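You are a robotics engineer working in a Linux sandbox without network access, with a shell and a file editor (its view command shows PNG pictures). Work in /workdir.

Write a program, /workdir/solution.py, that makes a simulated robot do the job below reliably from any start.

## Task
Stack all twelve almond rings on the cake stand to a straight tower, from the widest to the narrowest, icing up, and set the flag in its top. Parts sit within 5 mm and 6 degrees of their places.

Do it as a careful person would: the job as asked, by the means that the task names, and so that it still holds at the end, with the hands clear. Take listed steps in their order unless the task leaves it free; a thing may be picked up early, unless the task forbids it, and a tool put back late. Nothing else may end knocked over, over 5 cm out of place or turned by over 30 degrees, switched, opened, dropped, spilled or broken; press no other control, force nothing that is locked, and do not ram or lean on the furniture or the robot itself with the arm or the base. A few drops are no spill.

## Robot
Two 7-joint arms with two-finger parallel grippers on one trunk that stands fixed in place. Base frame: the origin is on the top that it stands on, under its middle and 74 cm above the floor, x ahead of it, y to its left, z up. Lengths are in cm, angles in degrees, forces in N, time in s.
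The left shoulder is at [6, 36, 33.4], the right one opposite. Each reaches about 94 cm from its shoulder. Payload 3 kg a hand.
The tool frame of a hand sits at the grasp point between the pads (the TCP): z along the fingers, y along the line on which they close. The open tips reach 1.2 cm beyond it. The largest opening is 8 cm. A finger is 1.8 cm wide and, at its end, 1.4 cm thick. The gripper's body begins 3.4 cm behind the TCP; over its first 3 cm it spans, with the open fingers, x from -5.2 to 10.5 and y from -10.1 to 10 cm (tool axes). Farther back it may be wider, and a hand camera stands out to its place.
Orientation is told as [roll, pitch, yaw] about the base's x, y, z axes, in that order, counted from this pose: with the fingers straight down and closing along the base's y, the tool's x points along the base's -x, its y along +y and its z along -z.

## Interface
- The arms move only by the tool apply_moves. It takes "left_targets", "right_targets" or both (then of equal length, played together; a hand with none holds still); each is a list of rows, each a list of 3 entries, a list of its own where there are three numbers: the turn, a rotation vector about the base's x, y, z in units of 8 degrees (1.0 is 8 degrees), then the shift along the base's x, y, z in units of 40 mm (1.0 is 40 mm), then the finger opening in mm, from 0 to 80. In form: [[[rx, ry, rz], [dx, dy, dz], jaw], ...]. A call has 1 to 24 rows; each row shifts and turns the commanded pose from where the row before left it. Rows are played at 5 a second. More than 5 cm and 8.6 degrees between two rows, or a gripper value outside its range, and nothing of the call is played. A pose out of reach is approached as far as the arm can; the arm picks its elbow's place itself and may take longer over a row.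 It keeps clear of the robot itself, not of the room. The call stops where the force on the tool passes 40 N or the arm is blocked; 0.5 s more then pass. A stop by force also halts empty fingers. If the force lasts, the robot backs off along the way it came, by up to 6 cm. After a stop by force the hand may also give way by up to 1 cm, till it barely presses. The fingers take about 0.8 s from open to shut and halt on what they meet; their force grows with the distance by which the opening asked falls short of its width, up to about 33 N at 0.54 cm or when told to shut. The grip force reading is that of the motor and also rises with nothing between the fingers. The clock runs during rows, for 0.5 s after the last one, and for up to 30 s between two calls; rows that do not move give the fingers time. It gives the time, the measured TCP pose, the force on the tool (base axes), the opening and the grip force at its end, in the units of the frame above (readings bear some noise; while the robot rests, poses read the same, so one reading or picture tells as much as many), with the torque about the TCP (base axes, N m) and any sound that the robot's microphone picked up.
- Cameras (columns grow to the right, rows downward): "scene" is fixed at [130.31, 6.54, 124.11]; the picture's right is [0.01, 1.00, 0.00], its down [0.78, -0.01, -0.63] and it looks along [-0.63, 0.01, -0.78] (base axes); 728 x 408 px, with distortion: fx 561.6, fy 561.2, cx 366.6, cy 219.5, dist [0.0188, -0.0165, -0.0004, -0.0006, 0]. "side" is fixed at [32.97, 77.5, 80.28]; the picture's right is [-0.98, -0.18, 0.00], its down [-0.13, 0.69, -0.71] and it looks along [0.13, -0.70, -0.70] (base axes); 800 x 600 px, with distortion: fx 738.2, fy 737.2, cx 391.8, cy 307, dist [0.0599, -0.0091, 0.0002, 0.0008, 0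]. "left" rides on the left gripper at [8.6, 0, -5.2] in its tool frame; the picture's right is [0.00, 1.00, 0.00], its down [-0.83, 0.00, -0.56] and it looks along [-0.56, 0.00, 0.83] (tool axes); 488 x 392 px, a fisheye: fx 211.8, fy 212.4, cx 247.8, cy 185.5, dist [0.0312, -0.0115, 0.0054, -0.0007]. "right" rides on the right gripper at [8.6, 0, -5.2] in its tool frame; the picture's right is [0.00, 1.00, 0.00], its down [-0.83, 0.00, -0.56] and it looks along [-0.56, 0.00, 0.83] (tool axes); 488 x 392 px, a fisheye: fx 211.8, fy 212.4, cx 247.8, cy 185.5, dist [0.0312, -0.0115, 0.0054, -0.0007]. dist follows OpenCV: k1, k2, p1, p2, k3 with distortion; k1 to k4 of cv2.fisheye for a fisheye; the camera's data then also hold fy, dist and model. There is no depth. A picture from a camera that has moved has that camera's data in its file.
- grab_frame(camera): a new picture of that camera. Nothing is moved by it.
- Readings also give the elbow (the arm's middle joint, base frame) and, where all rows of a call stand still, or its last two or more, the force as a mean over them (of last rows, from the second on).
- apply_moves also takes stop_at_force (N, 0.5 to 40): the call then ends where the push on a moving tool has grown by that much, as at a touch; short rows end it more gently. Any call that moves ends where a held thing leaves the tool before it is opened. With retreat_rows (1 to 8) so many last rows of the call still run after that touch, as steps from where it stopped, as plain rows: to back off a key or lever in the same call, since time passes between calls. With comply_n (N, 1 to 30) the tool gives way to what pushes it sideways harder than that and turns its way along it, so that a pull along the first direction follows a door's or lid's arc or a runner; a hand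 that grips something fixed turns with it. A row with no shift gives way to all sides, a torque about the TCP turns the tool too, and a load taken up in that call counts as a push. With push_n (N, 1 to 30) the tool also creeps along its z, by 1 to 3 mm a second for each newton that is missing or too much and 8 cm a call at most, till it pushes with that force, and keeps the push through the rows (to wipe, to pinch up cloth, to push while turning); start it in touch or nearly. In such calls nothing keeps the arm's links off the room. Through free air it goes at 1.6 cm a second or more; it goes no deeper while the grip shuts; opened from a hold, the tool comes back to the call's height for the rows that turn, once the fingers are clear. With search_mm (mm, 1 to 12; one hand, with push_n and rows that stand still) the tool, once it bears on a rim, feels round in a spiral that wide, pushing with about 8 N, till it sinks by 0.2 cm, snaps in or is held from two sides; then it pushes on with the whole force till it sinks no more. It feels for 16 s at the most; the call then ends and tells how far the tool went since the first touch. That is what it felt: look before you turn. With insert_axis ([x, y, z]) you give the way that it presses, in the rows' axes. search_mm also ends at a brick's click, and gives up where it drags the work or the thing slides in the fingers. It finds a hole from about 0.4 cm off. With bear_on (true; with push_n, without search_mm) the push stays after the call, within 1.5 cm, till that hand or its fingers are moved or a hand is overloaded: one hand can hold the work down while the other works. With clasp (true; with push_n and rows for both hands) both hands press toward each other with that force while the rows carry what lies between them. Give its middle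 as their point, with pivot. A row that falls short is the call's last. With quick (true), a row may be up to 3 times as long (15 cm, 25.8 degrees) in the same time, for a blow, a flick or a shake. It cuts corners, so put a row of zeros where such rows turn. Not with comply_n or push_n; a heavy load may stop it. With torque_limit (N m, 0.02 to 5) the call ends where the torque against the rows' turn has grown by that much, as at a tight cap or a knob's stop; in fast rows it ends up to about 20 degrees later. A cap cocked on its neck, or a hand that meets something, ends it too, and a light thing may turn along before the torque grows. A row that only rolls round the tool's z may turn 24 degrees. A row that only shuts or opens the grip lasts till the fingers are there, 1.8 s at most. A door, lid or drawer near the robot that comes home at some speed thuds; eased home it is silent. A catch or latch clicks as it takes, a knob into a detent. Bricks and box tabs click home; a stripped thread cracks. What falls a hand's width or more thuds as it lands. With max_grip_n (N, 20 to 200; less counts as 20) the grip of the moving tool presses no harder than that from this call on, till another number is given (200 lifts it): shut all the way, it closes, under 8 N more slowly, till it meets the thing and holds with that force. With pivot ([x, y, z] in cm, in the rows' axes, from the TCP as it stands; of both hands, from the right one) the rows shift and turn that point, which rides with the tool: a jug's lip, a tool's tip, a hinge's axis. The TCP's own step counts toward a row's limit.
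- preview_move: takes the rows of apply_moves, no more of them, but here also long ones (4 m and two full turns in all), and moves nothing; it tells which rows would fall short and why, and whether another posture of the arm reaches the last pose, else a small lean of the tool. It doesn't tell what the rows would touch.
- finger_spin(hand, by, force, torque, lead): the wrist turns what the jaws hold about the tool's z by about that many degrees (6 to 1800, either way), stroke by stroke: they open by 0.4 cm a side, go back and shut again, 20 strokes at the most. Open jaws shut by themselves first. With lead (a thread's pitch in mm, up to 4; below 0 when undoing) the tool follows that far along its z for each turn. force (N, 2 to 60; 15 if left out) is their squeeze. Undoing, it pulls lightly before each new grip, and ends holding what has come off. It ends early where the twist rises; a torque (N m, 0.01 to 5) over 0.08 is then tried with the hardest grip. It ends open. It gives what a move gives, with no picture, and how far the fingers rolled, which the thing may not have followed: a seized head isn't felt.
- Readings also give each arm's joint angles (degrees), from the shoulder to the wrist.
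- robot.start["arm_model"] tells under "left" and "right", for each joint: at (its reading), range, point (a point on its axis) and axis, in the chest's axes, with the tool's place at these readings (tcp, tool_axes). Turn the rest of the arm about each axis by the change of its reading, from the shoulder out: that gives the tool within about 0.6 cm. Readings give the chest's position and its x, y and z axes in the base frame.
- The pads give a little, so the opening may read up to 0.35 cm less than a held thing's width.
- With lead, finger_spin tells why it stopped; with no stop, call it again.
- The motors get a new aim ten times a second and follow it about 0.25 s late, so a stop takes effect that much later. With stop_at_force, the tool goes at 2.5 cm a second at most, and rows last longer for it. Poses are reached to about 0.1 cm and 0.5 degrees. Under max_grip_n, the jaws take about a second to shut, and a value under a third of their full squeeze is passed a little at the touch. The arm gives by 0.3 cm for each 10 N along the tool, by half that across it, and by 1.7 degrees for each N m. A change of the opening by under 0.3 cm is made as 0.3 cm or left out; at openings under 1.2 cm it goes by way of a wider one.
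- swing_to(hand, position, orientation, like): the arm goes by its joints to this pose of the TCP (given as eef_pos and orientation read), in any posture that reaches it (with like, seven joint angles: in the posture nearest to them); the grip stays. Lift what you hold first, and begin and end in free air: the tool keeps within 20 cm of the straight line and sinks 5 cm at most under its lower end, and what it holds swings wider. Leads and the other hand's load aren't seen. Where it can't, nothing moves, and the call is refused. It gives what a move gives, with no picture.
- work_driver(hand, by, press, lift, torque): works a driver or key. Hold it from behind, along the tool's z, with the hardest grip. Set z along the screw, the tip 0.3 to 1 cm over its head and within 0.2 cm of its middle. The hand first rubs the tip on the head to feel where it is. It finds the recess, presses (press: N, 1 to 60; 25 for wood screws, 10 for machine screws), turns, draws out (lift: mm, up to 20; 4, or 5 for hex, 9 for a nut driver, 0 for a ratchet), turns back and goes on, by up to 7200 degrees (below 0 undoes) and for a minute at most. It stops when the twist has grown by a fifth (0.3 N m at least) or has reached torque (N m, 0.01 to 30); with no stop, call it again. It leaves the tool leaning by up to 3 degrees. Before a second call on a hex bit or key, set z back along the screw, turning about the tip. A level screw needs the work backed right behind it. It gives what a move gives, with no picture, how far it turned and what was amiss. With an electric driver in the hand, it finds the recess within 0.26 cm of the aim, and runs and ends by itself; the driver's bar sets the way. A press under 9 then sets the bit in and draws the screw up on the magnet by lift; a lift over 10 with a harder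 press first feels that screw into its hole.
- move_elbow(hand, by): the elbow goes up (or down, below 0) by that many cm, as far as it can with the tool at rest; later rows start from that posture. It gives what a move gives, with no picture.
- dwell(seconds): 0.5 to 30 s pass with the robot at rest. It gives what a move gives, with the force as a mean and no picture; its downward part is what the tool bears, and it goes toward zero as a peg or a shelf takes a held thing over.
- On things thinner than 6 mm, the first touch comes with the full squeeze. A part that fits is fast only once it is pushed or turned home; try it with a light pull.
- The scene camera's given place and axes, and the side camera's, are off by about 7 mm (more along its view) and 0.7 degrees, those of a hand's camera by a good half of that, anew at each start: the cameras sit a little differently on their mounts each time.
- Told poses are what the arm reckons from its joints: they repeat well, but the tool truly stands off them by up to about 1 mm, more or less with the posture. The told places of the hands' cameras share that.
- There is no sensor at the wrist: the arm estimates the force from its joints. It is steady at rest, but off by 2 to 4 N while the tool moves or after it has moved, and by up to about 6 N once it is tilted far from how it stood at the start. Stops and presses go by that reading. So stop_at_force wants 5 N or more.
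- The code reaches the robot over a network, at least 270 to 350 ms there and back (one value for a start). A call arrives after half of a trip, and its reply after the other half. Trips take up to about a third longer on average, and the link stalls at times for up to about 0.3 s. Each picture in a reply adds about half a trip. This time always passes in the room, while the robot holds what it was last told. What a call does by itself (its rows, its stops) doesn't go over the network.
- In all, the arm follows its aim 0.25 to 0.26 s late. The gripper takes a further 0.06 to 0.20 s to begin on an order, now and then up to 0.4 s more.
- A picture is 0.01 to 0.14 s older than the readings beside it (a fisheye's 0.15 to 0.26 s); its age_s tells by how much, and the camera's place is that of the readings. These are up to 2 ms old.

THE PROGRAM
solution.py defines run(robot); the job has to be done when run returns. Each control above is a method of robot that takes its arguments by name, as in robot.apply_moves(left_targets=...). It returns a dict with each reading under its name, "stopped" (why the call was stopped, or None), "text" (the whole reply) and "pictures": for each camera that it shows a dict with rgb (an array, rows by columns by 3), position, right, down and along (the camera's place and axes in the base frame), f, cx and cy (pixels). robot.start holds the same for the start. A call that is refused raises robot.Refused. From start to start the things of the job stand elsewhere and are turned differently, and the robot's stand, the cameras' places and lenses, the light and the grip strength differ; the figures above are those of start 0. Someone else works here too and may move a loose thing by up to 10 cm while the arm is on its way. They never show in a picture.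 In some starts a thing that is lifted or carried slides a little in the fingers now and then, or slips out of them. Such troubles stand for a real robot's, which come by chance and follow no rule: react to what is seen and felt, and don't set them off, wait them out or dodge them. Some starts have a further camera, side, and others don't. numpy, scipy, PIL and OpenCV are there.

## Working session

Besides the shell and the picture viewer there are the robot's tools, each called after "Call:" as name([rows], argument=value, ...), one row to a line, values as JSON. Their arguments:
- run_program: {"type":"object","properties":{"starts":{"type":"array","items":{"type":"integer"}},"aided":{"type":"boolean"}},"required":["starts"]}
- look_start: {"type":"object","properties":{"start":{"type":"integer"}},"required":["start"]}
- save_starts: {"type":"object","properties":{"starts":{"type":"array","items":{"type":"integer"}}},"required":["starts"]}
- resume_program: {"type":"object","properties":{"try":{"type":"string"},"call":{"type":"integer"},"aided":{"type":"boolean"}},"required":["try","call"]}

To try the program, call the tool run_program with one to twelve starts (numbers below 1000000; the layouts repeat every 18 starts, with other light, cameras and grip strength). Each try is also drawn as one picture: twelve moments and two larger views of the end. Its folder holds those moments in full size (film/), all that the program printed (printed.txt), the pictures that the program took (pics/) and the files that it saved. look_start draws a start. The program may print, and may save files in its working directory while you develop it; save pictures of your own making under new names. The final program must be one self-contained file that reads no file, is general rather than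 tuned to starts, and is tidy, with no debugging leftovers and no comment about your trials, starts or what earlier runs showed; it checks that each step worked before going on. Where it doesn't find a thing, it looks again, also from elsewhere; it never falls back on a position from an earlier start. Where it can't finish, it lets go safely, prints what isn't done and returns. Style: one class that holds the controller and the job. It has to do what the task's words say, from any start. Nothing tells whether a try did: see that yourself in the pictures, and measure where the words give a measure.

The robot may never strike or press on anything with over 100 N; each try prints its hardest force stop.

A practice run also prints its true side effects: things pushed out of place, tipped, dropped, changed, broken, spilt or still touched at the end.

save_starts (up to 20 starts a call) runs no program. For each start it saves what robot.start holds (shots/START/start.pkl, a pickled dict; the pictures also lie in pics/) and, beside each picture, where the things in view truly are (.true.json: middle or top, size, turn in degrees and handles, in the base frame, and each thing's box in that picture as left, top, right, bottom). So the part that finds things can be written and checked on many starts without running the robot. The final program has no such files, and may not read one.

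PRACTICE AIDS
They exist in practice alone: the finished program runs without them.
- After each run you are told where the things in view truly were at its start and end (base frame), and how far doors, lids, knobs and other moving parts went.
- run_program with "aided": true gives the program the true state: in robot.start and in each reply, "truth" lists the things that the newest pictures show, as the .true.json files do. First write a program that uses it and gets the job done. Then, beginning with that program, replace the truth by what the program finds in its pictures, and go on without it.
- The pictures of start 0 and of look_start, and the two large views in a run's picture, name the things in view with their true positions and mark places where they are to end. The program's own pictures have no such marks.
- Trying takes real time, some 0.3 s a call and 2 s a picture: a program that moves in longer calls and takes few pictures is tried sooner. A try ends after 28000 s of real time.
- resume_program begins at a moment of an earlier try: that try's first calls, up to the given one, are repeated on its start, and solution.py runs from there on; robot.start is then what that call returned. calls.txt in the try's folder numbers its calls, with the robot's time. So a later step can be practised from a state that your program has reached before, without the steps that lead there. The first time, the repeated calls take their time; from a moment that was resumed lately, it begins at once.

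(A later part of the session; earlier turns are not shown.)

```bash
cd /workdir/dev; sed -n 1,400p p2_job.py
```

```text
# ---------------------------------------------------------------- the hand and the room it needs

def hand_rotation(yaw, lean=0.0, roll=0.0):
    """Fingers down at this yaw; a lean above nil lifts the camera's side, a roll tips the hand sideways."""
    return turn(UP * yaw) @ turn((roll, lean, 0.0)) @ TOOL_DOWN


def hand_angles(rotation):
    """The yaw, lean and roll of a hand's rotation."""
    upright = levelled(frame(rotation=rotation @ TOOL_DOWN))[:3, :3]
    roll, lean, _ = turn_between(np.eye(3), upright.T @ rotation @ TOOL_DOWN)
    return np.array([bearing(upright[:, 0]), lean, roll])


def finger_points(opening):
    faces = opening / 2 + np.array([0.0, FINGER_THICKNESS])
    tips = grid((-FINGER_HALF_WIDTH, 0, FINGER_HALF_WIDTH), np.r_[faces, -faces], [FINGER_TIP])
    return np.vstack([tips, grid((-1.2, 1.2), (-opening / 2 - 2.9, opening / 2 + 2.9), [-0.6])])


@lru_cache(None)
def body_points():
    """Points on the underside of the palm, the camera and the wrist."""
    palm = grid(np.arange(-4.5, 3.1, 1.5), np.linspace(-10, 10, 14), [PALM])
    camera = grid(np.arange(4.5, 10.6, 1.5), (-1.5, 0, 1.5), [PALM])
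    return np.vstack([palm, camera, 8 * heading(np.arange(0.0, 360, 15)) - 13 * UP])


def ring_points(diameter):
    return diameter / 2 * heading(np.arange(0.0, 360, 15)) - RING_HEIGHT / 2 * UP


def flag_points():
    foot = MARZIPAN_RADIUS * heading(np.arange(0.0, 360, 45)) - MARZIPAN_HALF_HEIGHT * UP
    cloth = grid(np.linspace(0, CLOTH_X[1], 7), [0], CLOTH_Z)
    return np.vstack([foot, cloth, np.linspace(-PEG_TIP, STICK_TOP, 9)[:, None] * UP])


def ring_obstacle(diameter, pose):
    """An obstacle is an upright tube: x, y, the radius and half the thickness of its wall, and its top."""
    top = pose[2, 3] + RING_HEIGHT / 2 + diameter / 2 * np.sin(np.radians(max(0, tilt_of(pose) - 3)))
    return pose[0, 3], pose[1, 3], (diameter - WALL) / 2, WALL / 2, top


def gaps(poses, points, obstacles):
    """How far each point of a body lies beside each obstacle and above it, in each of the body's poses."""
    world = np.einsum("nij,pj->npi", poses[:, :3, :3], points) + poses[:, None, :3, 3]
    radius = np.hypot(world[..., :1] - obstacles[:, 0], world[..., 1:2] - obstacles[:, 1])
    return abs(radius - obstacles[:, 2]) - obstacles[:, 3], world[..., 2:] - obstacles[:, 4]


def clearance(poses, points, obstacles):
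    return np.maximum(*gaps(poses, points, obstacles)).min((1, 2))


def lift_needed(poses, points, side_room, obstacles):
    """By how much each pose has to rise for a body to pass above the obstacles that are near it."""
    beside, above = gaps(poses, points, obstacles)
    return np.where(beside < side_room, HEAD_ROOM - above, 0).max((1, 2)).clip(0)


def tightness(room, least, ample):
    """A cost that is nil for ample room and grows to 1 at the least room; less is ruled out."""
    return np.where(room < least, np.inf, np.clip((ample - room) / (ample - least), 0, 1) ** 2)


def held_width(diameter):
    """The opening at which the pads touch a ring: round its outside if it is small, else across its wall."""
    return diameter - 0.04 if diameter <= WIDEST_HELD_OUTSIDE else WALL + 0.02


def ring_grips(diameter):
    """Ways to take a ring, as tool poses in its frame."""
    poses = []
    radii = [0] if diameter <= WIDEST_HELD_OUTSIDE else np.array([-1, 1]) * (diameter - WALL - 0.08) / 2
    for yaw, lean in product(np.arange(0.0, 360, 10), (-14, -7, 0, 14, 28, 42)):
        rotation = hand_rotation(yaw, lean)
        height = TIP_ROOM - RING_HEIGHT / 2 - (finger_points(0)[:12] @ rotation[2]).min()
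        poses += [frame(heading(yaw + 90) * radius + UP * height, rotation) for radius in radii]
    return np.array(poses)


def ring_openings(diameter):
    """Choices of (opening, least room beside the fingers, cost) for going down on a ring."""
    width = held_width(diameter)
    if diameter <= WIDEST_HELD_OUTSIDE:
        return [(min(8.0, width + 1.3), 0.1, 0.0), (min(8.0, width + 0.45), 0.0, 1.5)]
    return [(width + 0.8, 0.1, 0.0), (width + 0.17, -0.2, 3.0)]


def flag_grips():
    """Ways to take the flag, as (tool pose in its frame, width): by its stick or, lying flat, by its marzipan."""
    leans = [(180, lean) for lean in range(0, 71, 14)] + [(0, lean) for lean in range(-56, 15, 14)]
    grips = [(frame(UP * 4.2, hand_rotation(yaw, lean)), STICK_WIDTH) for yaw, lean in leans]
    return grips + [(backed(frame(UP * 0.7, hand_rotation(yaw, 76)), 0.4), 2 * MARZIPAN_RADIUS)
                    for yaw in range(60, 301, 10)]


def rim_risk(view, poses, opening, diameter, ring):
    """From 0 to 1, how likely the fingers outside a ring are to land on the dark rim of its tray."""
    faces = opening / 2 + np.arange(0.3, 2.2, 0.3)
    points = np.einsum("nij,pj->npi", poses[:, :3, :3], grid((-1.2, 0, 1.2), np.r_[faces, -faces], [0.9]))
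    points += poses[:, None, :3, 3]
    outside = np.linalg.norm(points[..., :2] - ring[:2, 3], axis=-1) > diameter / 2 + 0.6
    seen = in_sight(view, points.reshape(-1, 3), [(diameter, ring)]).reshape(outside.shape) & outside
    if not seen.any():
        return np.zeros(len(poses))
    brightness = lookup(view.red, project(view, points))
    darkest = np.where(seen, brightness / np.percentile(brightness[seen], 75), 1).min(1)
    unseen = 1 - seen.sum(1) / np.maximum(outside.sum(1), 1)
    return np.maximum(np.clip((0.65 - darkest) / 0.25, 0, 1), 0.4 * unseen)


# ---------------------------------------------------------------- the job

def label(name):
    return f"{name} cm ring" if name in DIAMETERS else name


def sits_right(name, pose, place):
    error = pose[:3, 3] - place
    print(f"The {label(name)} is {np.linalg.norm(error):.2f} cm and {tilt_of(pose):.1f} degrees off its place.")
    tolerances = FLAG_TOLERANCES if name == FLAG else RING_TOLERANCES
    return np.less([np.hypot(*error[:2]), abs(error[2]), tilt_of(pose)], tolerances).all()


class Setback(Exception):
    """A step didn't work; the job goes on from what is seen next."""


class CakeBuilder:
    """Controls the arm that works, keeps track of where the things are, and does the job."""

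    def __init__(self, robot):
        self.robot = robot
        self.reading = robot.start
        self.side = None
        self.aim = None
        self.opening = None
        self.mounts = {side: np.zeros(6) for side in SIDES}
        self.view = None
        self.stand = None
        self.tower = []
        self.loose = {}
        self.last_seen = {}
        self.flag = None
        self.flag_is_set = False
        self.snags = []
        self.load = None
        self.tries = 0

    # ------------------------------------------------------------ arm

    def use(self, side):
        self.side = side
        self.aim, self.opening = self.tool(), min(self.read("width"), 8.0)

    def read(self, name):
        return self.reading[f"{self.side}_{name}"]

    def tool(self):
        rotation = Rotation.from_euler("xyz", self.read("orientation"), degrees=True)
        return frame(self.read("eef_pos"), rotation.as_matrix() @ TOOL_DOWN)

    def shoulder(self, side=None):
        return np.array(self.robot.start["arm_model"][side or self.side]["point"][0]) * (1, 1, 0)

    def easy_yaw(self, position):
        """The yaw at which the wrist is amid its range, with the hand at this position."""
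        arm = self.robot.start["arm_model"][self.side]
        return bearing(position - self.shoulder()) + np.sign(arm["axis"][6][2]) * np.mean(arm["range"][6])

    def twist(self, pose):
        return wrapped(hand_angles(pose[:3, :3])[0] - self.easy_yaw(pose[:3, 3]))

    def crowding(self, poses):
        """By how much the wrist and the palm are too near the feet of the arms and of the trunk."""
        other = SIDES[1 - SIDES.index(self.side)]
        feet = np.array([(*self.shoulder()[:2], 0, 14, 99), (*self.shoulder(other)[:2], 0, 0, 99), (0, 0, 0, -6, 99)])
        wrist = gaps(poses, np.array([-25 * UP]), feet)[0].min((1, 2))
        palm = gaps(poses, body_points()[:-24], feet)[0].min((1, 2))
        return np.maximum(0, 23 - wrist) + 3 * np.maximum(0, 12.5 - palm)

    def strain(self, poses):
        """A cost for tool poses that twist the wrist far, lean the hand or crowd the robot itself."""
        costs = [(self.twist(pose) / 100) ** 4 + (180 - tilt_of(pose)) / 7 for pose in poses]
        return costs + self.crowding(poses)

    def effort(self, poses):
        """The strain of tool poses, with a cost for the turn that leads there."""
        turning = np.array([abs(self.twist(pose) - self.twist(self.tool())) for pose in poses]) / 90
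        return self.strain(poses) + turning

    def rows(self, poses, pace=np.inf, turn_pace=np.inf):
        rows, last = [], self.aim
        for pose in poses:
            shift, rotation = pose[:3, 3] - last[:3, 3], turn_between(last[:3, :3], pose[:3, :3])
            count = int(max(np.linalg.norm(shift) / pace, np.linalg.norm(rotation) / turn_pace)) + 1
            rows += count * [[list(rotation / count / 8), list(shift / count / 4), 10 * self.opening]]
            last = pose
        return rows

    def still(self, count):
        return count * [[[0, 0, 0], [0, 0, 0], 10 * self.opening]]

    def play(self, rows, **options):
        """Plays rows and checks that the tool followed. The aim is kept within the arm's own play of the tool."""
        position, rotation = self.aim[:3, 3], self.aim[:3, :3]
        for row in rows:
            position, rotation = position + 4 * np.array(row[1]), turn(8 * np.array(row[0])) @ rotation
        self.reading = self.robot.apply_moves(**{f"{self.side}_targets": rows}, **options)
        tool = self.tool()
        lag, turn_lag = position - tool[:3, 3], turn_between(tool[:3, :3], rotation)
        self.aim = frame(tool[:3, 3] + lag.clip(-0.06, 0.06), turn(turn_lag.clip(-0.3, 0.3)) @ tool[:3, :3])
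        if self.reading["stopped"] or np.linalg.norm(lag) > 0.7:
            raise Setback(f"the move was cut short ({self.reading['stopped'] or 'out of reach'})")

    def move(self, *poses, pace=3.5, **options):
        """Moves the tool through the poses in straight lines."""
        rows = self.rows(poses, pace, 8.0) + self.still(1)
        for first in range(0, len(rows), 24):
            self.play(rows[first:first + 24], **options)

    def rise(self, height, pace=3.5):
        self.move(shifted(self.aim, UP * height), pace=pace)

    def set_fingers(self, opening, wait=3):
        self.opening = float(np.clip(opening, 0, 8))
        self.play(self.still(wait), max_grip_n=20)
        return self.read("width"), self.read("finger_force")

    def obstacles(self, without=None):
        rings = self.tower + [(diameter, pose) for diameter, (_, pose) in self.loose.items()]
        tubes = [(0, 0, 0, 1000, 0), *self.snags, *(ring_obstacle(*ring) for ring in rings if ring[0] != without)]
        if self.stand is not None:
            tubes.append((*self.stand[:2, 3], 0, STAND_RADIUS, STAND_TOP))
        if self.flag is not None and without != FLAG:
            tubes += [(x, y, 0, 0.5, z + 0.2) for x, y, z in placed(self.flag.pose, flag_points())]
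            tubes.append((*self.flag.pose[:2, 3], 0, MARZIPAN_RADIUS, self.flag.pose[2, 3] + MARZIPAN_HALF_HEIGHT))
            if self.flag.cloth_score < CLOTH_SEEN:
                tubes.append((*self.flag.pose[:2, 3], 0, CLOTH_X[1], self.flag.pose[2, 3] + STICK_TOP))
        return np.array(tubes, float)

    def route(self, goal, detour=0.0):
        """Poses that lead to the goal on an arc round the shoulder, with the hand and its load above all things."""
        def polar(pose):
            out = pose[:3, 3] - self.shoulder()
            return np.r_[np.hypot(*out[:2]), bearing(out), out[2], self.twist(pose), hand_angles(pose[:3, :3])[1:]]

        start = self.aim
        first, last = polar(start), polar(goal)
        count = int(max((level_distance(start, goal) + abs(detour)) / 2.6, np.linalg.norm((last - first)[3:]) / 6)) + 2
        aside = detour * unit(np.cross(UP, goal[:3, 3] - start[:3, 3]))
        poses = []
        for share in np.linspace(0, 1, count):
            radius, angle, height, twist, lean, roll = first + share * (last - first)
            position = self.shoulder() + radius * heading(angle) + height * UP + aside * np.sin(np.pi * share)
            poses.append(frame(position, hand_rotation(twist + self.easy_yaw(position), lean, roll)))
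        poses = np.array(poses)
        parts = [(body_points(), SIDE_ROOM), (finger_points(self.opening), SIDE_ROOM)]
        if self.load:
            parts.append((placed(self.load.pose, self.load.points), LOAD_ROOM))
            poses[:, 2, 3] = min(start[2, 3], goal[2, 3])
        heights = poses[:, 2, 3] + np.max([lift_needed(poses, *part, self.obstacles()) for part in parts], axis=0)
        heights = np.r_[start[2, 3], maximum_filter1d(heights, 3), goal[2, 3]]
        heights = np.minimum(np.maximum.accumulate(heights[1:-1]), np.maximum.accumulate(heights[-2:0:-1])[::-1])
        poses[:, 2, 3] = heights
        if start[2, 3] > heights[0]:
            poses[0] = start
        return [*poses, goal]

    def in_reach(self, goal, *beyond, detour=0.0):
        route = self.route(goal, detour)
        rows = self.rows([*route[:-1:len(route) // 16 + 1], goal, *beyond])
        return "every row is in reach" in self.robot.preview_move(**{f"{self.side}_targets": rows})["text"]

    def cheapest(self, costs, reachable):
        """The index of the cheapest choice that is reachable(index); setbacks shuffle the costs."""
        costs = costs + 0.7 * self.tries * np.random.default_rng(self.tries).random(len(costs))
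        for index in np.argsort(costs)[:120]:
            if np.isfinite(costs[index]) and reachable(index):
                return index
        raise Setback("no clear pose is in reach")

    def travel(self, goal):
        self.move(*self.route(goal))

    def carry_low(self, goal):
        """Travels with a load on the route that keeps it lowest, and over what is known to be table."""
        known = [*self.last_seen.values(), *(self.shoulder(side) for side in SIDES)]
        edges = ConvexHull(np.array(known)[:, :2], qhull_options="QJ").equations
        routes, costs = [np.array(self.route(goal, detour)) for detour in DETOURS], []
        for poses in routes:
            x, y, z = (poses @ self.load.pose)[:, :3, 3].T
            overhang = np.maximum(edges @ [x, y, np.ones_like(x)], 0).max()
            costs.append(np.hypot(np.diff(x), np.diff(y)) @ z[1:] ** 2 / 50 + 10 * overhang + self.crowding(poses).sum())
        self.move(*routes[self.cheapest(np.array(costs), lambda index: self.in_reach(goal, detour=DETOURS[index]))])

    def take_arm(self, side):
        """Parks the other arm high up on its own side, out of the way."""
        self.use(SIDES[1 - SIDES.index(side)])
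        outward = 15 * np.sign(self.shoulder()[1])
        self.travel(frame(self.shoulder() + 65 * heading(outward) + 35 * UP, hand_rotation(outward)))
        self.use(side)
        self.opening = 2.4

    # ------------------------------------------------------------ looking

    def look(self):
        picture = self.robot.grab_frame(camera=self.side)["pictures"][self.side]
        self.view = mounted(make_view(picture, self.tool(), self.read("width")), self.mounts[self.side])
        return self.view

    def look_down_at(self, point, height, twists=(0, -50, 50, -100, 100)):
        """Takes a picture from above a point, or from as near to there as the arm gets."""
        inward = unit((self.shoulder() + (30, 0, 0) - point) * (1, 1, 0))
        poses = []
        for offset, twist in product((0, 7, 14), twists):
            camera = np.r_[point[:2], height] + offset * inward
            rotation = hand_rotation(self.easy_yaw(camera) + twist, 20)
            poses.append(frame(camera - rotation @ CAMERA, rotation))
        poses = np.array(poses)
        costs = np.arange(len(poses)) + 2 * self.crowding(poses) + tightness(self.hand_room(poses), 1.5, 2)
        self.travel(poses[self.cheapest(costs, lambda index: self.in_reach(poses[index]))])
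        return self.look()

    def hand_room(self, poses):
        return clearance(poses, np.vstack([body_points(), finger_points(self.opening)]), self.obstacles())

    def note_rings(self, view, span):
        """Updates the loose rings from a picture."""
        plane = frame((*view.tool[:2, 3], TRAY_FLOOR + RING_HEIGHT))
        icing_map, steps = plane_map(view, view.icing, plane, span)
        sightings = []
        for diameter in DIAMETERS[len(self.tower):]:
            guesses = [pose for _, pose in ring_guesses(icing_map, steps, plane, diameter, 3)]
            if diameter in self.loose:
                pose = self.loose[diameter][1]
                near = np.linalg.norm(pose[:3, 3] - view.centre) < 28
                if near and in_sight(view, placed(pose, ring_points(diameter) + UP), self.tower).all():
                    del self.loose[diameter]
                    guesses.append(pose)
            for guess in guesses:
                score, pose = fit_ring(view, diameter, guess, self.tower, least_shown=0.75)
                if score > 0.5 and np.linalg.norm(pose[:3, 3] - view.centre) < 24:
                    score, pose = refit_ring(view, diameter, pose, self.tower, least_shown=0.75)
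                sightings.append((score, pose, diameter))
        for sighting in sorted(sightings, key=lambda sighting: -sighting[0]):
            self.note_ring(*sighting)

    def note_ring(self, score, pose, diameter):
        """Records a sighting unless a better one stands for that ring, or for one of a like size at that spot."""
        rivals = [other for other, (_, place) in self.loose.items()
                  if other == diameter or (abs(other - diameter) < 2 and level_distance(pose, place) < 2.5)]
        if score > max([RING_SEEN] + [self.loose[other][0] for other in rivals]):
            self.loose = {other: ring for other, ring in self.loose.items() if other not in rivals}
            self.loose[diameter] = score, pose
            self.last_seen[diameter] = pose[:3, 3]

    def note_fallen_ring(self, view, diameter, near):
        """Looks near a point for a ring that leans on other things or lies on them."""
        for floor in (TRAY_FLOOR, TRAY_FLOOR + RING_HEIGHT, STAND_TOP):
            if diameter not in self.loose:
                score, pose = find_ring(view, diameter, resting_poses(diameter, near, floor), 4.5, self.tower, 0.5)
                if not self.tower or level_distance(pose, self.stand) > 2.5:
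                    self.note_ring(score, pose, diameter)

    def note_flag(self, view):
        """Updates the flag from a picture that shows its marzipan over the stand or at the height of the trays."""
        for middle, outline in pink_blobs(view):
            distance = np.linalg.norm(middle - view.centre)
            if abs(middle[2] - FLAG_HEIGHT) < 0.15 * distance < 7:
                middle[2] = FLAG_HEIGHT
            elif self.stand is None or level_distance(frame(middle), self.stand) > STAND_RADIUS:
                continue
            pose, error = fit_marzipan([(view, outline)], frame(middle), (9, 9, 0.01))
            pose, score = fit_cloth([view], pose[:3, 3], UPRIGHT)
            moved = self.flag is None or level_distance(pose, self.flag.pose) > 1.5
            if error < 2.5 and (moved or score > min(self.flag.cloth_score, 2 * CLOTH_SEEN)):
                self.record_flag(pose, score)

    def record_flag(self, pose, cloth_score):
        self.flag, self.last_seen[FLAG] = SimpleNamespace(pose=pose, cloth_score=cloth_score), pose[:3, 3]

    def note_all(self, view, span=34):
        self.note_rings(view, span)
        self.note_flag(view)
        if self.stand is None:
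            score, pose = find_stand(view, view.tool[:3, 3], span)
            if score > STAND_SEEN:
                self.stand = frame((*pose[:2, 3], STAND_TOP))
                self.last_seen[STAND] = pose[:3, 3]

    def knows(self, name):
        return {STAND: self.stand is not None, FLAG: self.flag is not None}.get(name, name in self.loose)

    def search(self, name):
        """Looks over the table for a thing, spot by spot outward from where it was last seen."""
```

```bash
cd /workdir/dev; sed -n 400,800p p2_job.py
```

```text
        """Looks over the table for a thing, spot by spot outward from where it was last seen."""
        near = self.last_seen.get(name, self.last_seen.get(STAND, np.array([40.0, 0, 0])))
        spots = np.vstack([np.zeros((1, 3)), 22 * heading(np.arange(45.0, 360, 90)),
                           26 * heading(np.arange(0.0, 360, 90)), 44 * heading(np.arange(0.0, 360, 30))]) + near
        if name in self.last_seen:
            spots = np.insert(spots, 1, near + 9 * heading(np.arange(0.0, 360, 120)), axis=0)
        for spot in spots:
            if self.knows(name):
                return
            if spot[0] < 4 or min(np.linalg.norm((spot - self.shoulder(side))[:2]) for side in SIDES) < 10:
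                continue
            with suppress(Setback):
                view = self.look_down_at(spot, 30 + RING_HEIGHT * max(0, len(self.tower) - 8))
                self.note_all(view)
                if name in DIAMETERS and name in self.last_seen:
                    self.note_fallen_ring(view, name, spot)
        if not self.knows(name):
            self.tries += MOST_TRIES // 2
            raise Setback(f"the search for the {label(name)} found nothing")

    def nearer_arm(self):
        """The arm from which the farthest of the things seen so far is nearest."""
        places = self.last_seen.values()
        return min(SIDES, key=lambda side: max((np.linalg.norm(place - self.shoulder(side)) for place in places), default=0))

    def survey(self):
        """Finds the stand, the rings and the flag, and takes the arm that reaches them best."""
        for side in SIDES:
            self.use(side)
            self.note_all(self.look())
        self.take_arm(self.nearer_arm())
        for name in (STAND, DIAMETERS[0], FLAG):
            self.search(name)
        if self.nearer_arm() != self.side:
            self.take_arm(self.nearer_arm())

    def calibrate(self):
        """Finds how the camera sits on its mount, from looks at the stand out of several directions."""
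        sightings, stand = [], self.stand
        for twist, lean, roll, aside in ((80, 0, 0, 0), (45, 34, 0, 5), (20, 15, 20, -5),
                                         (-20, 15, -20, 5), (-60, 34, 0, -5), (-100, 5, 0, 0)):
            rotation = hand_rotation(self.easy_yaw(stand[:3, 3]) + twist, lean, roll)
            pose = frame(stand[:3, 3] + rotation @ (-19 * CAMERA_AXIS - CAMERA + (0, aside, 0)), rotation)
            if self.hand_room(pose[None])[0] > 2 and self.in_reach(pose):
                self.travel(pose)
                score, seen = find_stand(self.look(), stand[:3, 3], 3)
                if score > STAND_SEEN:
                    sightings.append((self.view, trace(self.view, stand_pattern(), seen, 2)))
        if len(sightings) < 4:
            self.stand = None
            raise Setback("the stand wasn't seen often enough to check the camera")
        mount, stand, error = fit_mount(stand, sightings)
        if error > 0.6:
            self.stand = None
            raise Setback("the looks at the stand don't agree")
        self.mounts[self.side], self.stand = mount, frame((*stand[:2, 3], STAND_TOP))

    def follow_stand(self, view):
        """Checks the stand's place in a picture that can show it, and takes the tower along if it has been moved."""
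        screens = self.tower + self.load_screens()
        if len(facing(view, stand_pattern(), self.stand, screens)) < len(stand_pattern().points) / 4:
            return
        score, pose = fit_stand(view, self.stand, screens)
        if score < STAND_FOLLOWED:
            score, pose = find_stand(view, self.stand[:3, 3], 12)
        if score < STAND_FOLLOWED:
            raise Setback("the stand isn't to be seen")
        shift = (pose[:3, 3] - self.stand[:3, 3]) * (1, 1, 0)
        if np.linalg.norm(shift) > 0.2:
            self.stand = shifted(self.stand, shift)
            self.tower = [(diameter, shifted(pose, shift)) for diameter, pose in self.tower]

    def load_screens(self):
        return [(self.load.name, self.tool() @ self.load.pose)] if self.load and self.load.name != FLAG else []

    # ------------------------------------------------------------ rings

    def plan_grip(self, diameter, ring):
        """The tool pose and the opening with which a ring is best taken where it lies."""
        poses, choices = (levelled(ring) if tilt_of(ring) < 3 else ring) @ ring_grips(diameter), ring_openings(diameter)
        obstacles = self.obstacles(without=diameter)
        common = self.effort(poses) + 8 * tightness(clearance(poses, body_points(), obstacles), 0.5, 3)
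        costs = np.array([common + cost + 3 * tightness(clearance(poses, finger_points(opening), obstacles), least, 0.5)
                          + 8 * rim_risk(self.view, poses, opening, diameter, ring) for opening, least, cost in choices])
        index = self.cheapest(costs.min(0), lambda index: self.in_reach(backed(poses[index], OVERLOOK), poses[index]))
        return poses[index], choices[costs[:, index].argmin()][0]

    def approach_ring(self, diameter):
        """Brings the open fingers to just above a ring, looking on the way; gives its pose and the grip's."""
        overlooked = None
        for _ in range(8):
            self.search(diameter)
            ring = self.loose[diameter][1]
            grip, self.opening = self.plan_grip(diameter, ring)
            if overlooked is None or level_distance(ring, overlooked) > 3:
                self.travel(backed(grip, OVERLOOK))
                self.note_all(self.look(), 22)
                overlooked = ring
                continue
            self.travel(shifted(grip, UP * HOVER))
            score, seen = refit_ring(self.look(), diameter, ring)
            if score > RING_FOLLOWED and np.linalg.norm(seen[:3, 3] - ring[:3, 3]) < 0.6:
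                return seen, shifted(grip, seen[:3, 3] - ring[:3, 3])
            overlooked = None
        raise Setback(f"the {label(diameter)} couldn't be made out")

    def grip_ring(self, diameter):
        """Shuts the fingers on a ring with a light force, and checks that it is between them."""
        opening = held_width(diameter) - GRIP_FORCE / PAD_STIFFNESS
        for _ in range(4):
            width, force = self.set_fingers(opening, 4)
            if width < held_width(diameter) - 0.45:
                break
            if GRIP_RANGE[0] < force < GRIP_RANGE[1]:
                return
            self.set_fingers(opening + 0.35, 2)
            opening += (force - GRIP_FORCE) / PAD_STIFFNESS * 0.7
        raise Setback(f"the fingers didn't get a light hold of the {label(diameter)}")

    def see_held_ring(self):
        """Measures how the ring lies in the fingers."""
        view, diameter = self.look(), self.load.name
        expected = view.tool @ self.load.pose
        score, pose = refit_ring(view, diameter, expected)
        if score < RING_CLEAR:
            around = [shifted(pose, UP * slide) for slide in (0, -0.6, -1.2, 0.6) for pose in tipped(expected, (0, 10, 20))]
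            score, pose = max((score, pose), find_ring(view, diameter, around, 2.5), key=lambda fit: fit[0])
        if score < RING_FOLLOWED or self.read("finger_force") < 2:
            raise Setback(f"the {label(diameter)} isn't in the fingers")
        self.load.pose = np.linalg.inv(view.tool) @ pose

    def pick_ring(self, diameter):
        ring, grip = self.approach_ring(diameter)
        try:
            if self.opening < held_width(diameter) + 0.4:
                self.move(shifted(grip, UP * 0.85), pace=0.3, stop_at_force=8)
                self.set_fingers(held_width(diameter) + 1.2)
                self.set_fingers(held_width(diameter) + 0.6, 2)
            self.move(grip, pace=0.4, stop_at_force=8)
        except Setback:
            self.snags += [(x, y, 0, 0.1, z + 0.3) for x, y, z in placed(self.tool(), finger_points(self.opening)[:12])]
            raise
        self.grip_ring(diameter)
        del self.loose[diameter]
        self.take_up(diameter, ring_points(diameter), ring, held_width(diameter) + 0.8)
        self.rise(3.0, pace=1.5)
        self.see_held_ring()

    def take_up(self, name, points, pose, freed_at):
        """Notes a load: its outer points, its pose in the hand, and the opening that sets it free."""
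        self.load = SimpleNamespace(name=name, points=points, pose=np.linalg.inv(self.tool()) @ pose,
                                    freed_at=freed_at, taken_at=self.tool())

    def tool_for(self, place, yaw):
        """The tool pose near this yaw at which the load stands upright at a position."""
        upright = levelled(frame(rotation=hand_rotation(yaw, *hand_angles(self.tool()[:3, :3])[1:]) @ self.load.pose[:3, :3]))
        return shifted(upright, place) @ np.linalg.inv(self.load.pose)

    def carry_to(self, place, height, see_load):
        """Carries the load to a height above the position that place() gives, and lines it up by sight."""
        yaws = np.arange(0.0, 360, 15)
        poses = np.array([self.tool_for(place(), yaw) for yaw in yaws])
        costs = self.effort(poses) + 8 * tightness(clearance(poses, body_points(), self.obstacles()), 0.5, 3)
        yaw = yaws[self.cheapest(costs, lambda index: self.in_reach(shifted(poses[index], UP * height), poses[index]))]
        self.carry_low(self.tool_for(place() + UP * height, yaw))
        for _ in range(5):
            see_load()
            self.follow_stand(self.view)
            goal, tool = self.tool_for(place() + UP * height, yaw), self.tool()
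            if np.linalg.norm(goal[:3, 3] - tool[:3, 3]) < 0.4 and np.linalg.norm(turn_between(tool[:3, :3], goal[:3, :3])) < 3:
                return shifted(goal, -UP * height)
            self.travel(goal)
        raise Setback("the load doesn't line up with its place")

    def tower_top(self):
        return self.stand[:3, 3] + UP * RING_HEIGHT * len(self.tower)

    def place_ring(self):
        diameter = self.load.name
        goal = self.carry_to(lambda: self.tower_top() + UP * RING_HEIGHT / 2, HEAD_ROOM + 0.2, self.see_held_ring)
        self.move(shifted(goal, UP * 0.6), pace=0.6)
        with suppress(Setback):
            self.move(shifted(goal, UP * 0.04), pace=0.3, stop_at_force=8)
        ring = self.release()
        self.rise(4.0, pace=2)
        score, ring = refit_ring(self.look(), diameter, ring)
        self.follow_stand(self.view)
        if score < RING_FOLLOWED or not self.note_top_ring(len(self.tower), ring):
            raise Setback(f"the {label(diameter)} doesn't sit right")

    def note_top_ring(self, level, ring):
        """Records a ring that is seen at this level as the tower's top if it sits right, else as loose."""
        diameter = DIAMETERS[level]
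        del self.tower[level:]
        self.loose.pop(diameter, None)
        if sits_right(diameter, ring, self.tower_top() + UP * RING_HEIGHT / 2):
            self.tower.append((diameter, ring))
        else:
            self.loose[diameter] = RING_CLEAR, ring
        return len(self.tower) > level

    def check_tower(self):
        """Looks whether a ring has come to lie on the tower, or its top ring has been pushed out of place."""
        view = self.look_down_at(self.stand[:3, 3], self.tower_top()[2] + 17)
        self.follow_stand(view)
        fits = []
        for level in range(max(len(self.tower) - 1, 0), min(len(self.tower) + 1, len(DIAMETERS))):
            seat = shifted(self.stand, UP * RING_HEIGHT * (level + 0.5))
            fits.append((*find_ring(view, DIAMETERS[level], tipped(seat, (0, 10, 20)), 5, least_shown=0.6), level))
        score, ring, level = max(fits, key=lambda fit: fit[0])
        if score > RING_CLEAR:
            self.note_top_ring(level, ring)

    # ------------------------------------------------------------ flag

    def look_at(self, point, yaws, distance=20):
        """Takes a slanting picture of a point, at the first of these yaws that is clear and in reach."""
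        rotations = [hand_rotation(yaw, lean) for lean in (0, 15) for yaw in yaws]
        poses = np.array([frame(point - rotation @ (distance * CAMERA_AXIS + CAMERA), rotation) for rotation in rotations])
        costs = 0.2 * np.arange(len(poses)) + self.strain(poses) + 5 * tightness(self.hand_room(poses), 1.5, 3)
        self.travel(poses[self.cheapest(costs, lambda index: self.in_reach(poses[index]))])
        return self.look()

    def measure_flag(self):
        """Measures the flag's pose from looks out of two directions."""
        near, outlines = self.flag.pose, []
        for angle in bearing(near[:3, 0]) + np.array([50, 130]):
            view = self.look_at(near[:3, 3] + 2 * UP, angle + np.array([0, 180, 20, 200, -20, 160]))
            blobs = [blob for blob in pink_blobs(view) if np.linalg.norm(blob[0] - near[:3, 3]) < 13]
            outlines += [(view, outline) for _, outline in blobs[:1]]
        if len(outlines) < 2:
            self.flag = None
            raise Setback("the flag isn't to be seen")
        pose, score, error = fit_flag(outlines, blobs[0][0])
        self.record_flag(pose, score)
        if error > 2 or score < CLOTH_SEEN:
            raise Setback("the flag couldn't be made out")
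        return pose

    def see_marzipan(self, expected):
        """The flag's pose near an expected one, from a new picture; None where it isn't there."""
        for middle, outline in pink_blobs(self.look()):
            if np.linalg.norm(middle - expected[:3, 3]) < 3:
                return fit_marzipan([(self.view, outline)], expected, (0.3, 0.3, 0.3))[0]
        return None

    def see_held_flag(self):
        """Measures how the flag hangs in the fingers; where they hide its marzipan, their force has to tell."""
        expected = self.tool() @ self.load.pose
        pose = self.see_marzipan(expected)
        if in_sight(self.view, placed(expected, marzipan_surface())).mean() < 0.95:
            pose = expected if self.holds() else None
        if pose is None or np.linalg.norm(pose[:3, 3] - expected[:3, 3]) > 1.8:
            raise Setback("the flag isn't in the fingers")
        self.load.pose = np.linalg.inv(self.tool()) @ pose

    def pinch(self, width):
        """Shuts the fingers on a part of the flag by a hair, since a firm pinch squashes the marzipan."""
        for opening in width * np.linspace(1, 0.8, 24).clip(min=0.92):
            with suppress(Setback):
                if self.set_fingers(opening, 4)[1] > PINCH_FORCE:
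                    return
            self.set_fingers(width + PINCH_STROKE, 2)
        raise Setback("the fingers didn't get hold of the flag")

    def flag_seat(self):
        return self.tower_top() + UP * (PEG_TIP - PEG_SINKS)

    def check_flag(self):
        """Measures the flag and notes whether it sits right in the tower's top."""
        flag = self.measure_flag()
        self.flag_is_set = sits_right(FLAG, flag, self.flag_seat())
        return levelled(flag) if tilt_of(flag) < 2.5 else flag

    def pick_flag(self, flag):
        grips, widths = zip(*flag_grips())
        poses, obstacles = flag @ np.array(grips), self.obstacles(without=FLAG)
        costs = self.strain(poses) + 8 * tightness(clearance(poses, body_points(), obstacles), 0.5, 3)
        for index, (grip, width) in enumerate(zip(grips, widths)):
            fingers = clearance(poses[[index]], finger_points(width + PINCH_STROKE), obstacles)[0]
            costs[index] += (180 - tilt_of(grip)) / 10 + 3 * tightness(fingers, 0.1, 0.6)
        index = self.cheapest(costs, lambda index: self.in_reach(backed(poses[index], 5), poses[index]))
        self.opening = widths[index] + PINCH_STROKE
        self.travel(backed(poses[index], 5))
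        seen = self.see_marzipan(flag)
        if seen is None or level_distance(seen, flag) > 0.6:
            raise Setback("the flag isn't where it was")
        grip = shifted(poses[index], seen[:3, 3] - flag[:3, 3])
        with suppress(Setback):
            self.move(backed(grip, 4), grip, pace=0.5, stop_at_force=6)
        if np.linalg.norm(self.tool()[:3, 3] - grip[:3, 3]) > 0.7:
            raise Setback("the fingers met something on their way to the flag")
        self.pinch(widths[index])
        self.flag = None
        self.take_up(FLAG, flag_points(), seen, widths[index] + PINCH_STROKE)
        self.rise(3.0, pace=1.0)
        self.see_held_flag()

    def place_flag(self):
        height = PEG_SINKS + HEAD_ROOM + 0.2
        self.rise(max(0, self.flag_seat()[2] + height - (self.tool() @ self.load.pose)[2, 3]))
        goal = self.carry_to(self.flag_seat, height, self.see_held_flag)
        self.move(shifted(goal, UP * (PEG_SINKS + 0.4)), pace=0.6)
        with suppress(Setback):
            self.move(shifted(goal, UP * 0.04), pace=0.3, stop_at_force=6)
        self.record_flag(self.release(), 1.0)
        self.move(backed(self.aim, 5), pace=1.5)
        self.check_flag()
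        if not self.flag_is_set:
            raise Setback("the flag doesn't sit right")

    # ------------------------------------------------------------ the whole job

    def holds(self):
        """Whether the fingers still press on their load."""
        return self.read("finger_force") > PINCH_FORCE / 3 and self.read("width") > STICK_WIDTH / 2

    def release(self):
        """Opens the fingers, and gives the pose in which the load was left."""
        load, pose = self.load, self.tool() @ self.load.pose
        self.load, self.last_seen[load.name] = None, pose[:3, 3]
        self.set_fingers(load.freed_at, 4)
        return pose

    def put_back(self):
        """Sets the load down where it was taken from."""
        self.travel(shifted(self.load.taken_at, UP * 3))
        with suppress(Setback):
            self.move(self.load.taken_at, pace=0.4, stop_at_force=8)
        self.release()
        self.rise(6.0)

    def recover(self, last):
        """Gets clear after a setback. A load that is still held gets a second try before it is put back."""
        if self.load and not self.holds():
            self.release()
        if self.load is None:
            self.set_fingers(max(self.opening, self.read("width") + 0.5))
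        self.rise(2.0 if self.load else 6.0, pace=2)
        if self.load and (last or self.tries % 2 == 0):
            self.put_back()
        if self.load is None and self.stand is not None and not last:
            self.check_tower()

    def next_step(self):
        if self.stand is None:
            self.survey()
            self.calibrate()
        elif len(self.tower) < len(DIAMETERS):
            if self.load is None:
                self.pick_ring(DIAMETERS[len(self.tower)])
            self.place_ring()
        elif self.load is None:
            self.search(FLAG)
            flag = self.check_flag()
            if not self.flag_is_set:
                self.pick_flag(flag)
                self.place_flag()
        else:
            self.place_flag()

    def build(self):
        setbacks = 0
        while not self.flag_is_set and self.tries < MOST_TRIES and setbacks < 4 * MOST_TRIES:
            try:
                self.next_step()
                self.tries = 0
            except (Setback, self.robot.Refused) as setback:
                print(f"Setback: {setback}.")
                self.tries, setbacks = self.tries + 1, setbacks + 1
                with suppress(Setback, self.robot.Refused):
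                    self.recover(last=self.tries >= MOST_TRIES or setbacks == 4 * MOST_TRIES)
        if self.flag_is_set:
            print("The tower stands and the flag is set.")
        else:
            print(f"Not done: {len(DIAMETERS) - len(self.tower)} rings aren't stacked, and the flag isn't set.")


def run(robot):
    CakeBuilder(robot).build()
```

```bash
cd /workdir/dev; cat p3_dev.py; echo ------; cat show.py; echo ------; cat summ.py; echo -----; cat t44.py; echo ----; cat errs.py; ls; ls ../runs | tail -30
```

```text
# ---- development harness
import pickle, time, traceback, builtins
CALL_LIMIT, TIME_LIMIT, T0 = 2500, 1500, time.time()
_log = open('log.txt', 'w', buffering=1)
def print(*a):
    builtins.print(*a, file=_log)
    if str(a[0]).startswith(('Setback', 'Not done', 'The tower', 'The flag')): builtins.print(*[str(x)[:150] for x in a])
class Spy:
    def __init__(s, robot):
        s.r = robot; s.start = robot.start; s.Refused = robot.Refused; s.n = 0; s.last = robot.start; s.truth = {}; s.previews = 0; s.calls = 0
    def note(s, o):
        for t in o.get('truth', []) or []:
            if 'size' not in t or t['size'][0] > 20: continue
            k = round(t['size'][0], 1); old = s.truth.get(k)
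            if old and (np.abs(np.subtract(old['centre'], t['centre'])).max() > 0.25 or abs(old.get('tilt', 0) - t.get('tilt', 0)) > 2):
                print('      TRUE', k, old['centre'], '->', t['centre'], 'tilt', t.get('tilt'), 'yaw', t['yaw'])
            s.truth[k] = t
    def moved(s, o, h, what):
        s.last = o; s.note(o); s.calls += 1
        if s.calls > CALL_LIMIT or time.time() - T0 > TIME_LIMIT: raise SystemError('harness limit')
        if o['stopped'] or o.get('heard') or 'short' in o['text']: print('   !!', o['clock'], o['stopped'], '| heard', o.get('heard'), '|', o['text'].split('\n')[0][:400])
        print('      mv#%d t%.0f' % (s.calls, o['clock']), what, o[h + '_eef_pos'], o[h + '_orientation'], 'w', o[h + '_width'], o[h + '_finger_force'], 'F', o[h + '_force'], 'q', np.round(o[h + '_joint angles']).astype(int).tolist(), 'pv', s.previews)
        s.previews = 0
        return o
    def apply_moves(s, **k):
        h = 'left' if 'left_targets' in k else 'right'
        return s.moved(s.r.apply_moves(**k), h, len(k[h + '_targets']))
    def swing_to(s, **k): return s.moved(s.r.swing_to(**k), k['hand'], 'swing')
    def move_elbow(s, **k): return s.moved(s.r.move_elbow(**k), k['hand'], 'elbow')
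    def preview_move(s, **k):
        s.previews += 1; s.calls += 1; o = s.r.preview_move(**k)
        if 'every row is in reach' not in o['text'] and s.previews < 4: print('      pv', o['text'][:260].replace('\n', ' '))
        return o
    def grab_frame(s, camera):
        o = s.r.grab_frame(camera=camera); s.note(o); s.calls += 1
        d = dict(pic=o['pictures'][camera], cam=camera, mount=s.job.mounts.get(camera), read={k: v for k, v in s.last.items() if k not in ('pictures', 'text', 'truth')}, truth=o.get('truth'),
                 tower=list(s.job.tower), stand=s.job.stand, load=s.job.load and dict(vars(s.job.load)), tag=[f.name for f in traceback.extract_stack()[-5:-2]])
        pickle.dump(d, open('snap%03d.pkl' % s.n, 'wb')); print('      snap', s.n, d['tag'][-2:]); s.n += 1
        return o
    def __getattr__(s, n): return getattr(s.r, n)
def _logged(f):
    def g(view, *a, **k):
        o = f(view, *a, **k); who = traceback.extract_stack()[-2].name
        if who not in ('note_rings', 'find_ring'): print('   ', who, f.__name__, round(o[0], 2), o[1] is not None and (o[1][:3, 3].round(2), round(tilt_of(o[1]), 1)))
        return o
    return g
refit_ring, find_ring, find_stand = map(_logged, (refit_ring, find_ring, find_stand))
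class DevBuilder(CakeBuilder):
    def note_all(self, *a, **k):
        super().note_all(*a, **k)
        print('      seen', ' '.join('%s(%.1f,%.1f)' % (D, *p[:2, 3]) for D, (r, p) in sorted(self.loose.items(), reverse=True)), '| stand', self.stand is not None and self.stand[:2, 3].round(1), '| flag', self.flag and (self.flag.pose[:3, 3].round(1), round(bearing(self.flag.pose[:3, 0])), round(self.flag.cloth_score, 2)))
    def calibrate(self):
        super().calibrate(); print('mount', self.mounts[self.side].round(2))
    def follow_stand(self, view):
        old = self.stand; super().follow_stand(view)
        if old is not self.stand: print('   STAND moved', (self.stand - old)[:3, 3].round(2))
    def pick_flag(self, flag):
        print('== flag', flag[:3].round(2).tolist()); super().pick_flag(flag)
    def pick_ring(self, D):
        print('== ring', D); super().pick_ring(D)
def run(robot):
    spy = Spy(robot); spy.job = DevBuilder(spy); t = time.process_time()
    try: spy.job.build()
    except SystemError: builtins.print('HARNESS LIMIT')
    print('cpu', time.process_time() - t)
------
from t6 import *
import sys
def snap(run,n): 
    d=pickle.load(open(glob.glob(f'/workdir/runs/{run}/snap{n:03d}.pkl')[0],'rb')); h=d['cam']
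    v=mounted(make_view(d['pic'],toolpose(d['read'],h),d['read'][h+'_width']),d['mount']); return d,v
def tr(d):
    return {round(t['size'][0],1):t for t in d['truth'] or [] if 'size' in t}
def draw(d,v,items=(),scale=2):
    im=cv2.resize(d['pic']['rgb'][...,::-1],None,fx=scale,fy=scale,interpolation=cv2.INTER_CUBIC).copy()
    for P,col in items:
        for x,y in (project(v,P)+.5)*scale-.5: cv2.circle(im,(int(round(x)),int(round(y))),1,col,-1)
    return im
if __name__=='__main__':
    ims=[draw(*snap(sys.argv[1],int(n)),scale=2 if len(sys.argv)<5 else 1) for n in sys.argv[2:]]
    k=2 if len(ims)<3 else 3
    while len(ims)>k and len(ims)%k: ims.append(ims[0]*0)
    cv2.imwrite('../my/show.png',np.vstack([np.hstack(ims[i:i+k]) for i in range(0,len(ims),k)]))
------
import re,sys,glob,numpy as np
for pat in sys.argv[1:]:
  for f in sorted(glob.glob('/workdir/runs/'+pat+'/log.txt')):
    D=None; ev=[]; errs=[]; t=0; snaps=0
    for l in open(f):
        m=re.match(r'== ring (\S+)',l)
        if m: D=float(m[1])
        if l.startswith('== flag'): D=6.5
        m=re.search(r'mv#(\d+) t(\d+)',l)
        if m: t=int(m[2]); n=m[1]
        if 'snap' in l: snaps+=1
        m=re.search(r'TRUE (\S+) (\[.*?\]) -> (\[.*?\]) tilt (\S+)',l)
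        if m and float(m[1])!=D:
            a,b=np.array(eval(m[2])),np.array(eval(m[3])); d=np.linalg.norm(a-b)
            if d>1.5 or m[4] not in('0','1','None'): ev.append('#%s[%s] %s moved %.1f tilt %s'%(n,D,m[1],d,m[4]))
        if l.startswith('Setback'): ev.append('#%s[%s] %s'%(n,D,re.sub(r'the move was cut short \(stopped in row \d+ \(\w+ hand\): ','',l[9:].strip())[:45]))
        if 'STAND' in l: ev.append('#%s %s'%(n,l.strip()))
        m=re.search(r'ring (?:sits|is) (\S+) cm and (\S+)',l)
        if m: errs.append(float(m[1]))
    print(f.split('/')[3],'t',t,'snaps',snaps,'maxerr',max(errs,default=0),ev)
-----
from show import *
rows=[]
for a in sys.argv[1:]:
    run,n=a.split(':'); d,v=snap(run,int(n))
    im=d['pic']['rgb'][...,::-1]; ic=np.repeat((np.clip(v.icing/0.3+0.3,0,1)*255).astype(np.uint8)[...,None],3,2)
    rows.append(np.vstack([cv2.resize(x[110:310,120:400],None,fx=1.7,fy=1.7,interpolation=cv2.INTER_CUBIC) for x in (im,ic)]))
cv2.imwrite('../my/show.png',np.hstack(rows))
----
import glob,pickle,sys,numpy as np
for pat in sys.argv[1:]:
  for run in sorted(glob.glob('/workdir/runs/'+pat)):
    T={}
    for f in sorted(glob.glob(run+'/snap*.pkl'))[-8:]:
        for t in pickle.load(open(f,'rb'))['truth'] or []:
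            if 'size' in t and ('almond ring'==t['name'] or 'flag' in t['name'] or 'cake stand' in t['name']): T[round(t['size'][0],1)]=t
    if 19.0 not in T: continue
    c=np.array(T.pop(19.0)['centre'][:2]); f=T.pop(6.5); a=np.radians(f['yaw'])
    m=np.array(f['centre'][:2])-1.66*np.array([np.cos(a),np.sin(a)])
    print(run.split('/')[-1],'rings',len(T),'max %.2f'%max(np.linalg.norm(t['centre'][:2]-c) for t in T.values()),'tilt',max(t.get('tilt') or 0 for t in T.values()),'flag %.2f'%np.linalg.norm(m-c),'to top %.2f'%np.linalg.norm(m-T[5.2]['centre'][:2]),'z',f['centre'][2],'tilt',f.get('tilt'))
base.py
e10.py
e11.py
e12.py
e13.py
e14.py
e15.py
e16.py
e17.py
e18.py
e19.py
e20.py
e21.py
e22.py
e23.py
e24.py
e25.py
e9.py
errs.py
full.py
geo.py
inject.py
mk.sh
p1_old.py
p1_v2.py
p1_v3.py
p1_vision.py
p2_job.py
p2_old.py
p2_v2.py
p2_v3.py
p3_dev.py
plan.py
restore.py
show.py
summ.py
t1.py
t10.py
t11.py
t12.py
t13.py
t14.py
t15.py
t16.py
t17.py
t18.py
t19.py
t2.py
t20.py
t21.py
t22.py
t23.py
t24.py
t25.py
t26.py
t27.py
t28.py
t29.py
t3.py
t30.py
t4.py
t40.py
t41.py
t42.py
t43.py
t44.py
t5.py
t6.py
t7.py
t8.py
t9.py
x3.npy
058_start24
058_start25
058_start26
058_start27
059_start31
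059_start32
059_start33
059_start34
059_start35
059_start36
060_start31
060_start37
060_start38
060_start39
060_start40
060_start41
060_start42
060_start43
060_start44
060_start45
060_start46
060_start47
061_start42
062_start42
063_start48
063_start49
063_start50
063_start51
063_start52
063_start53
```

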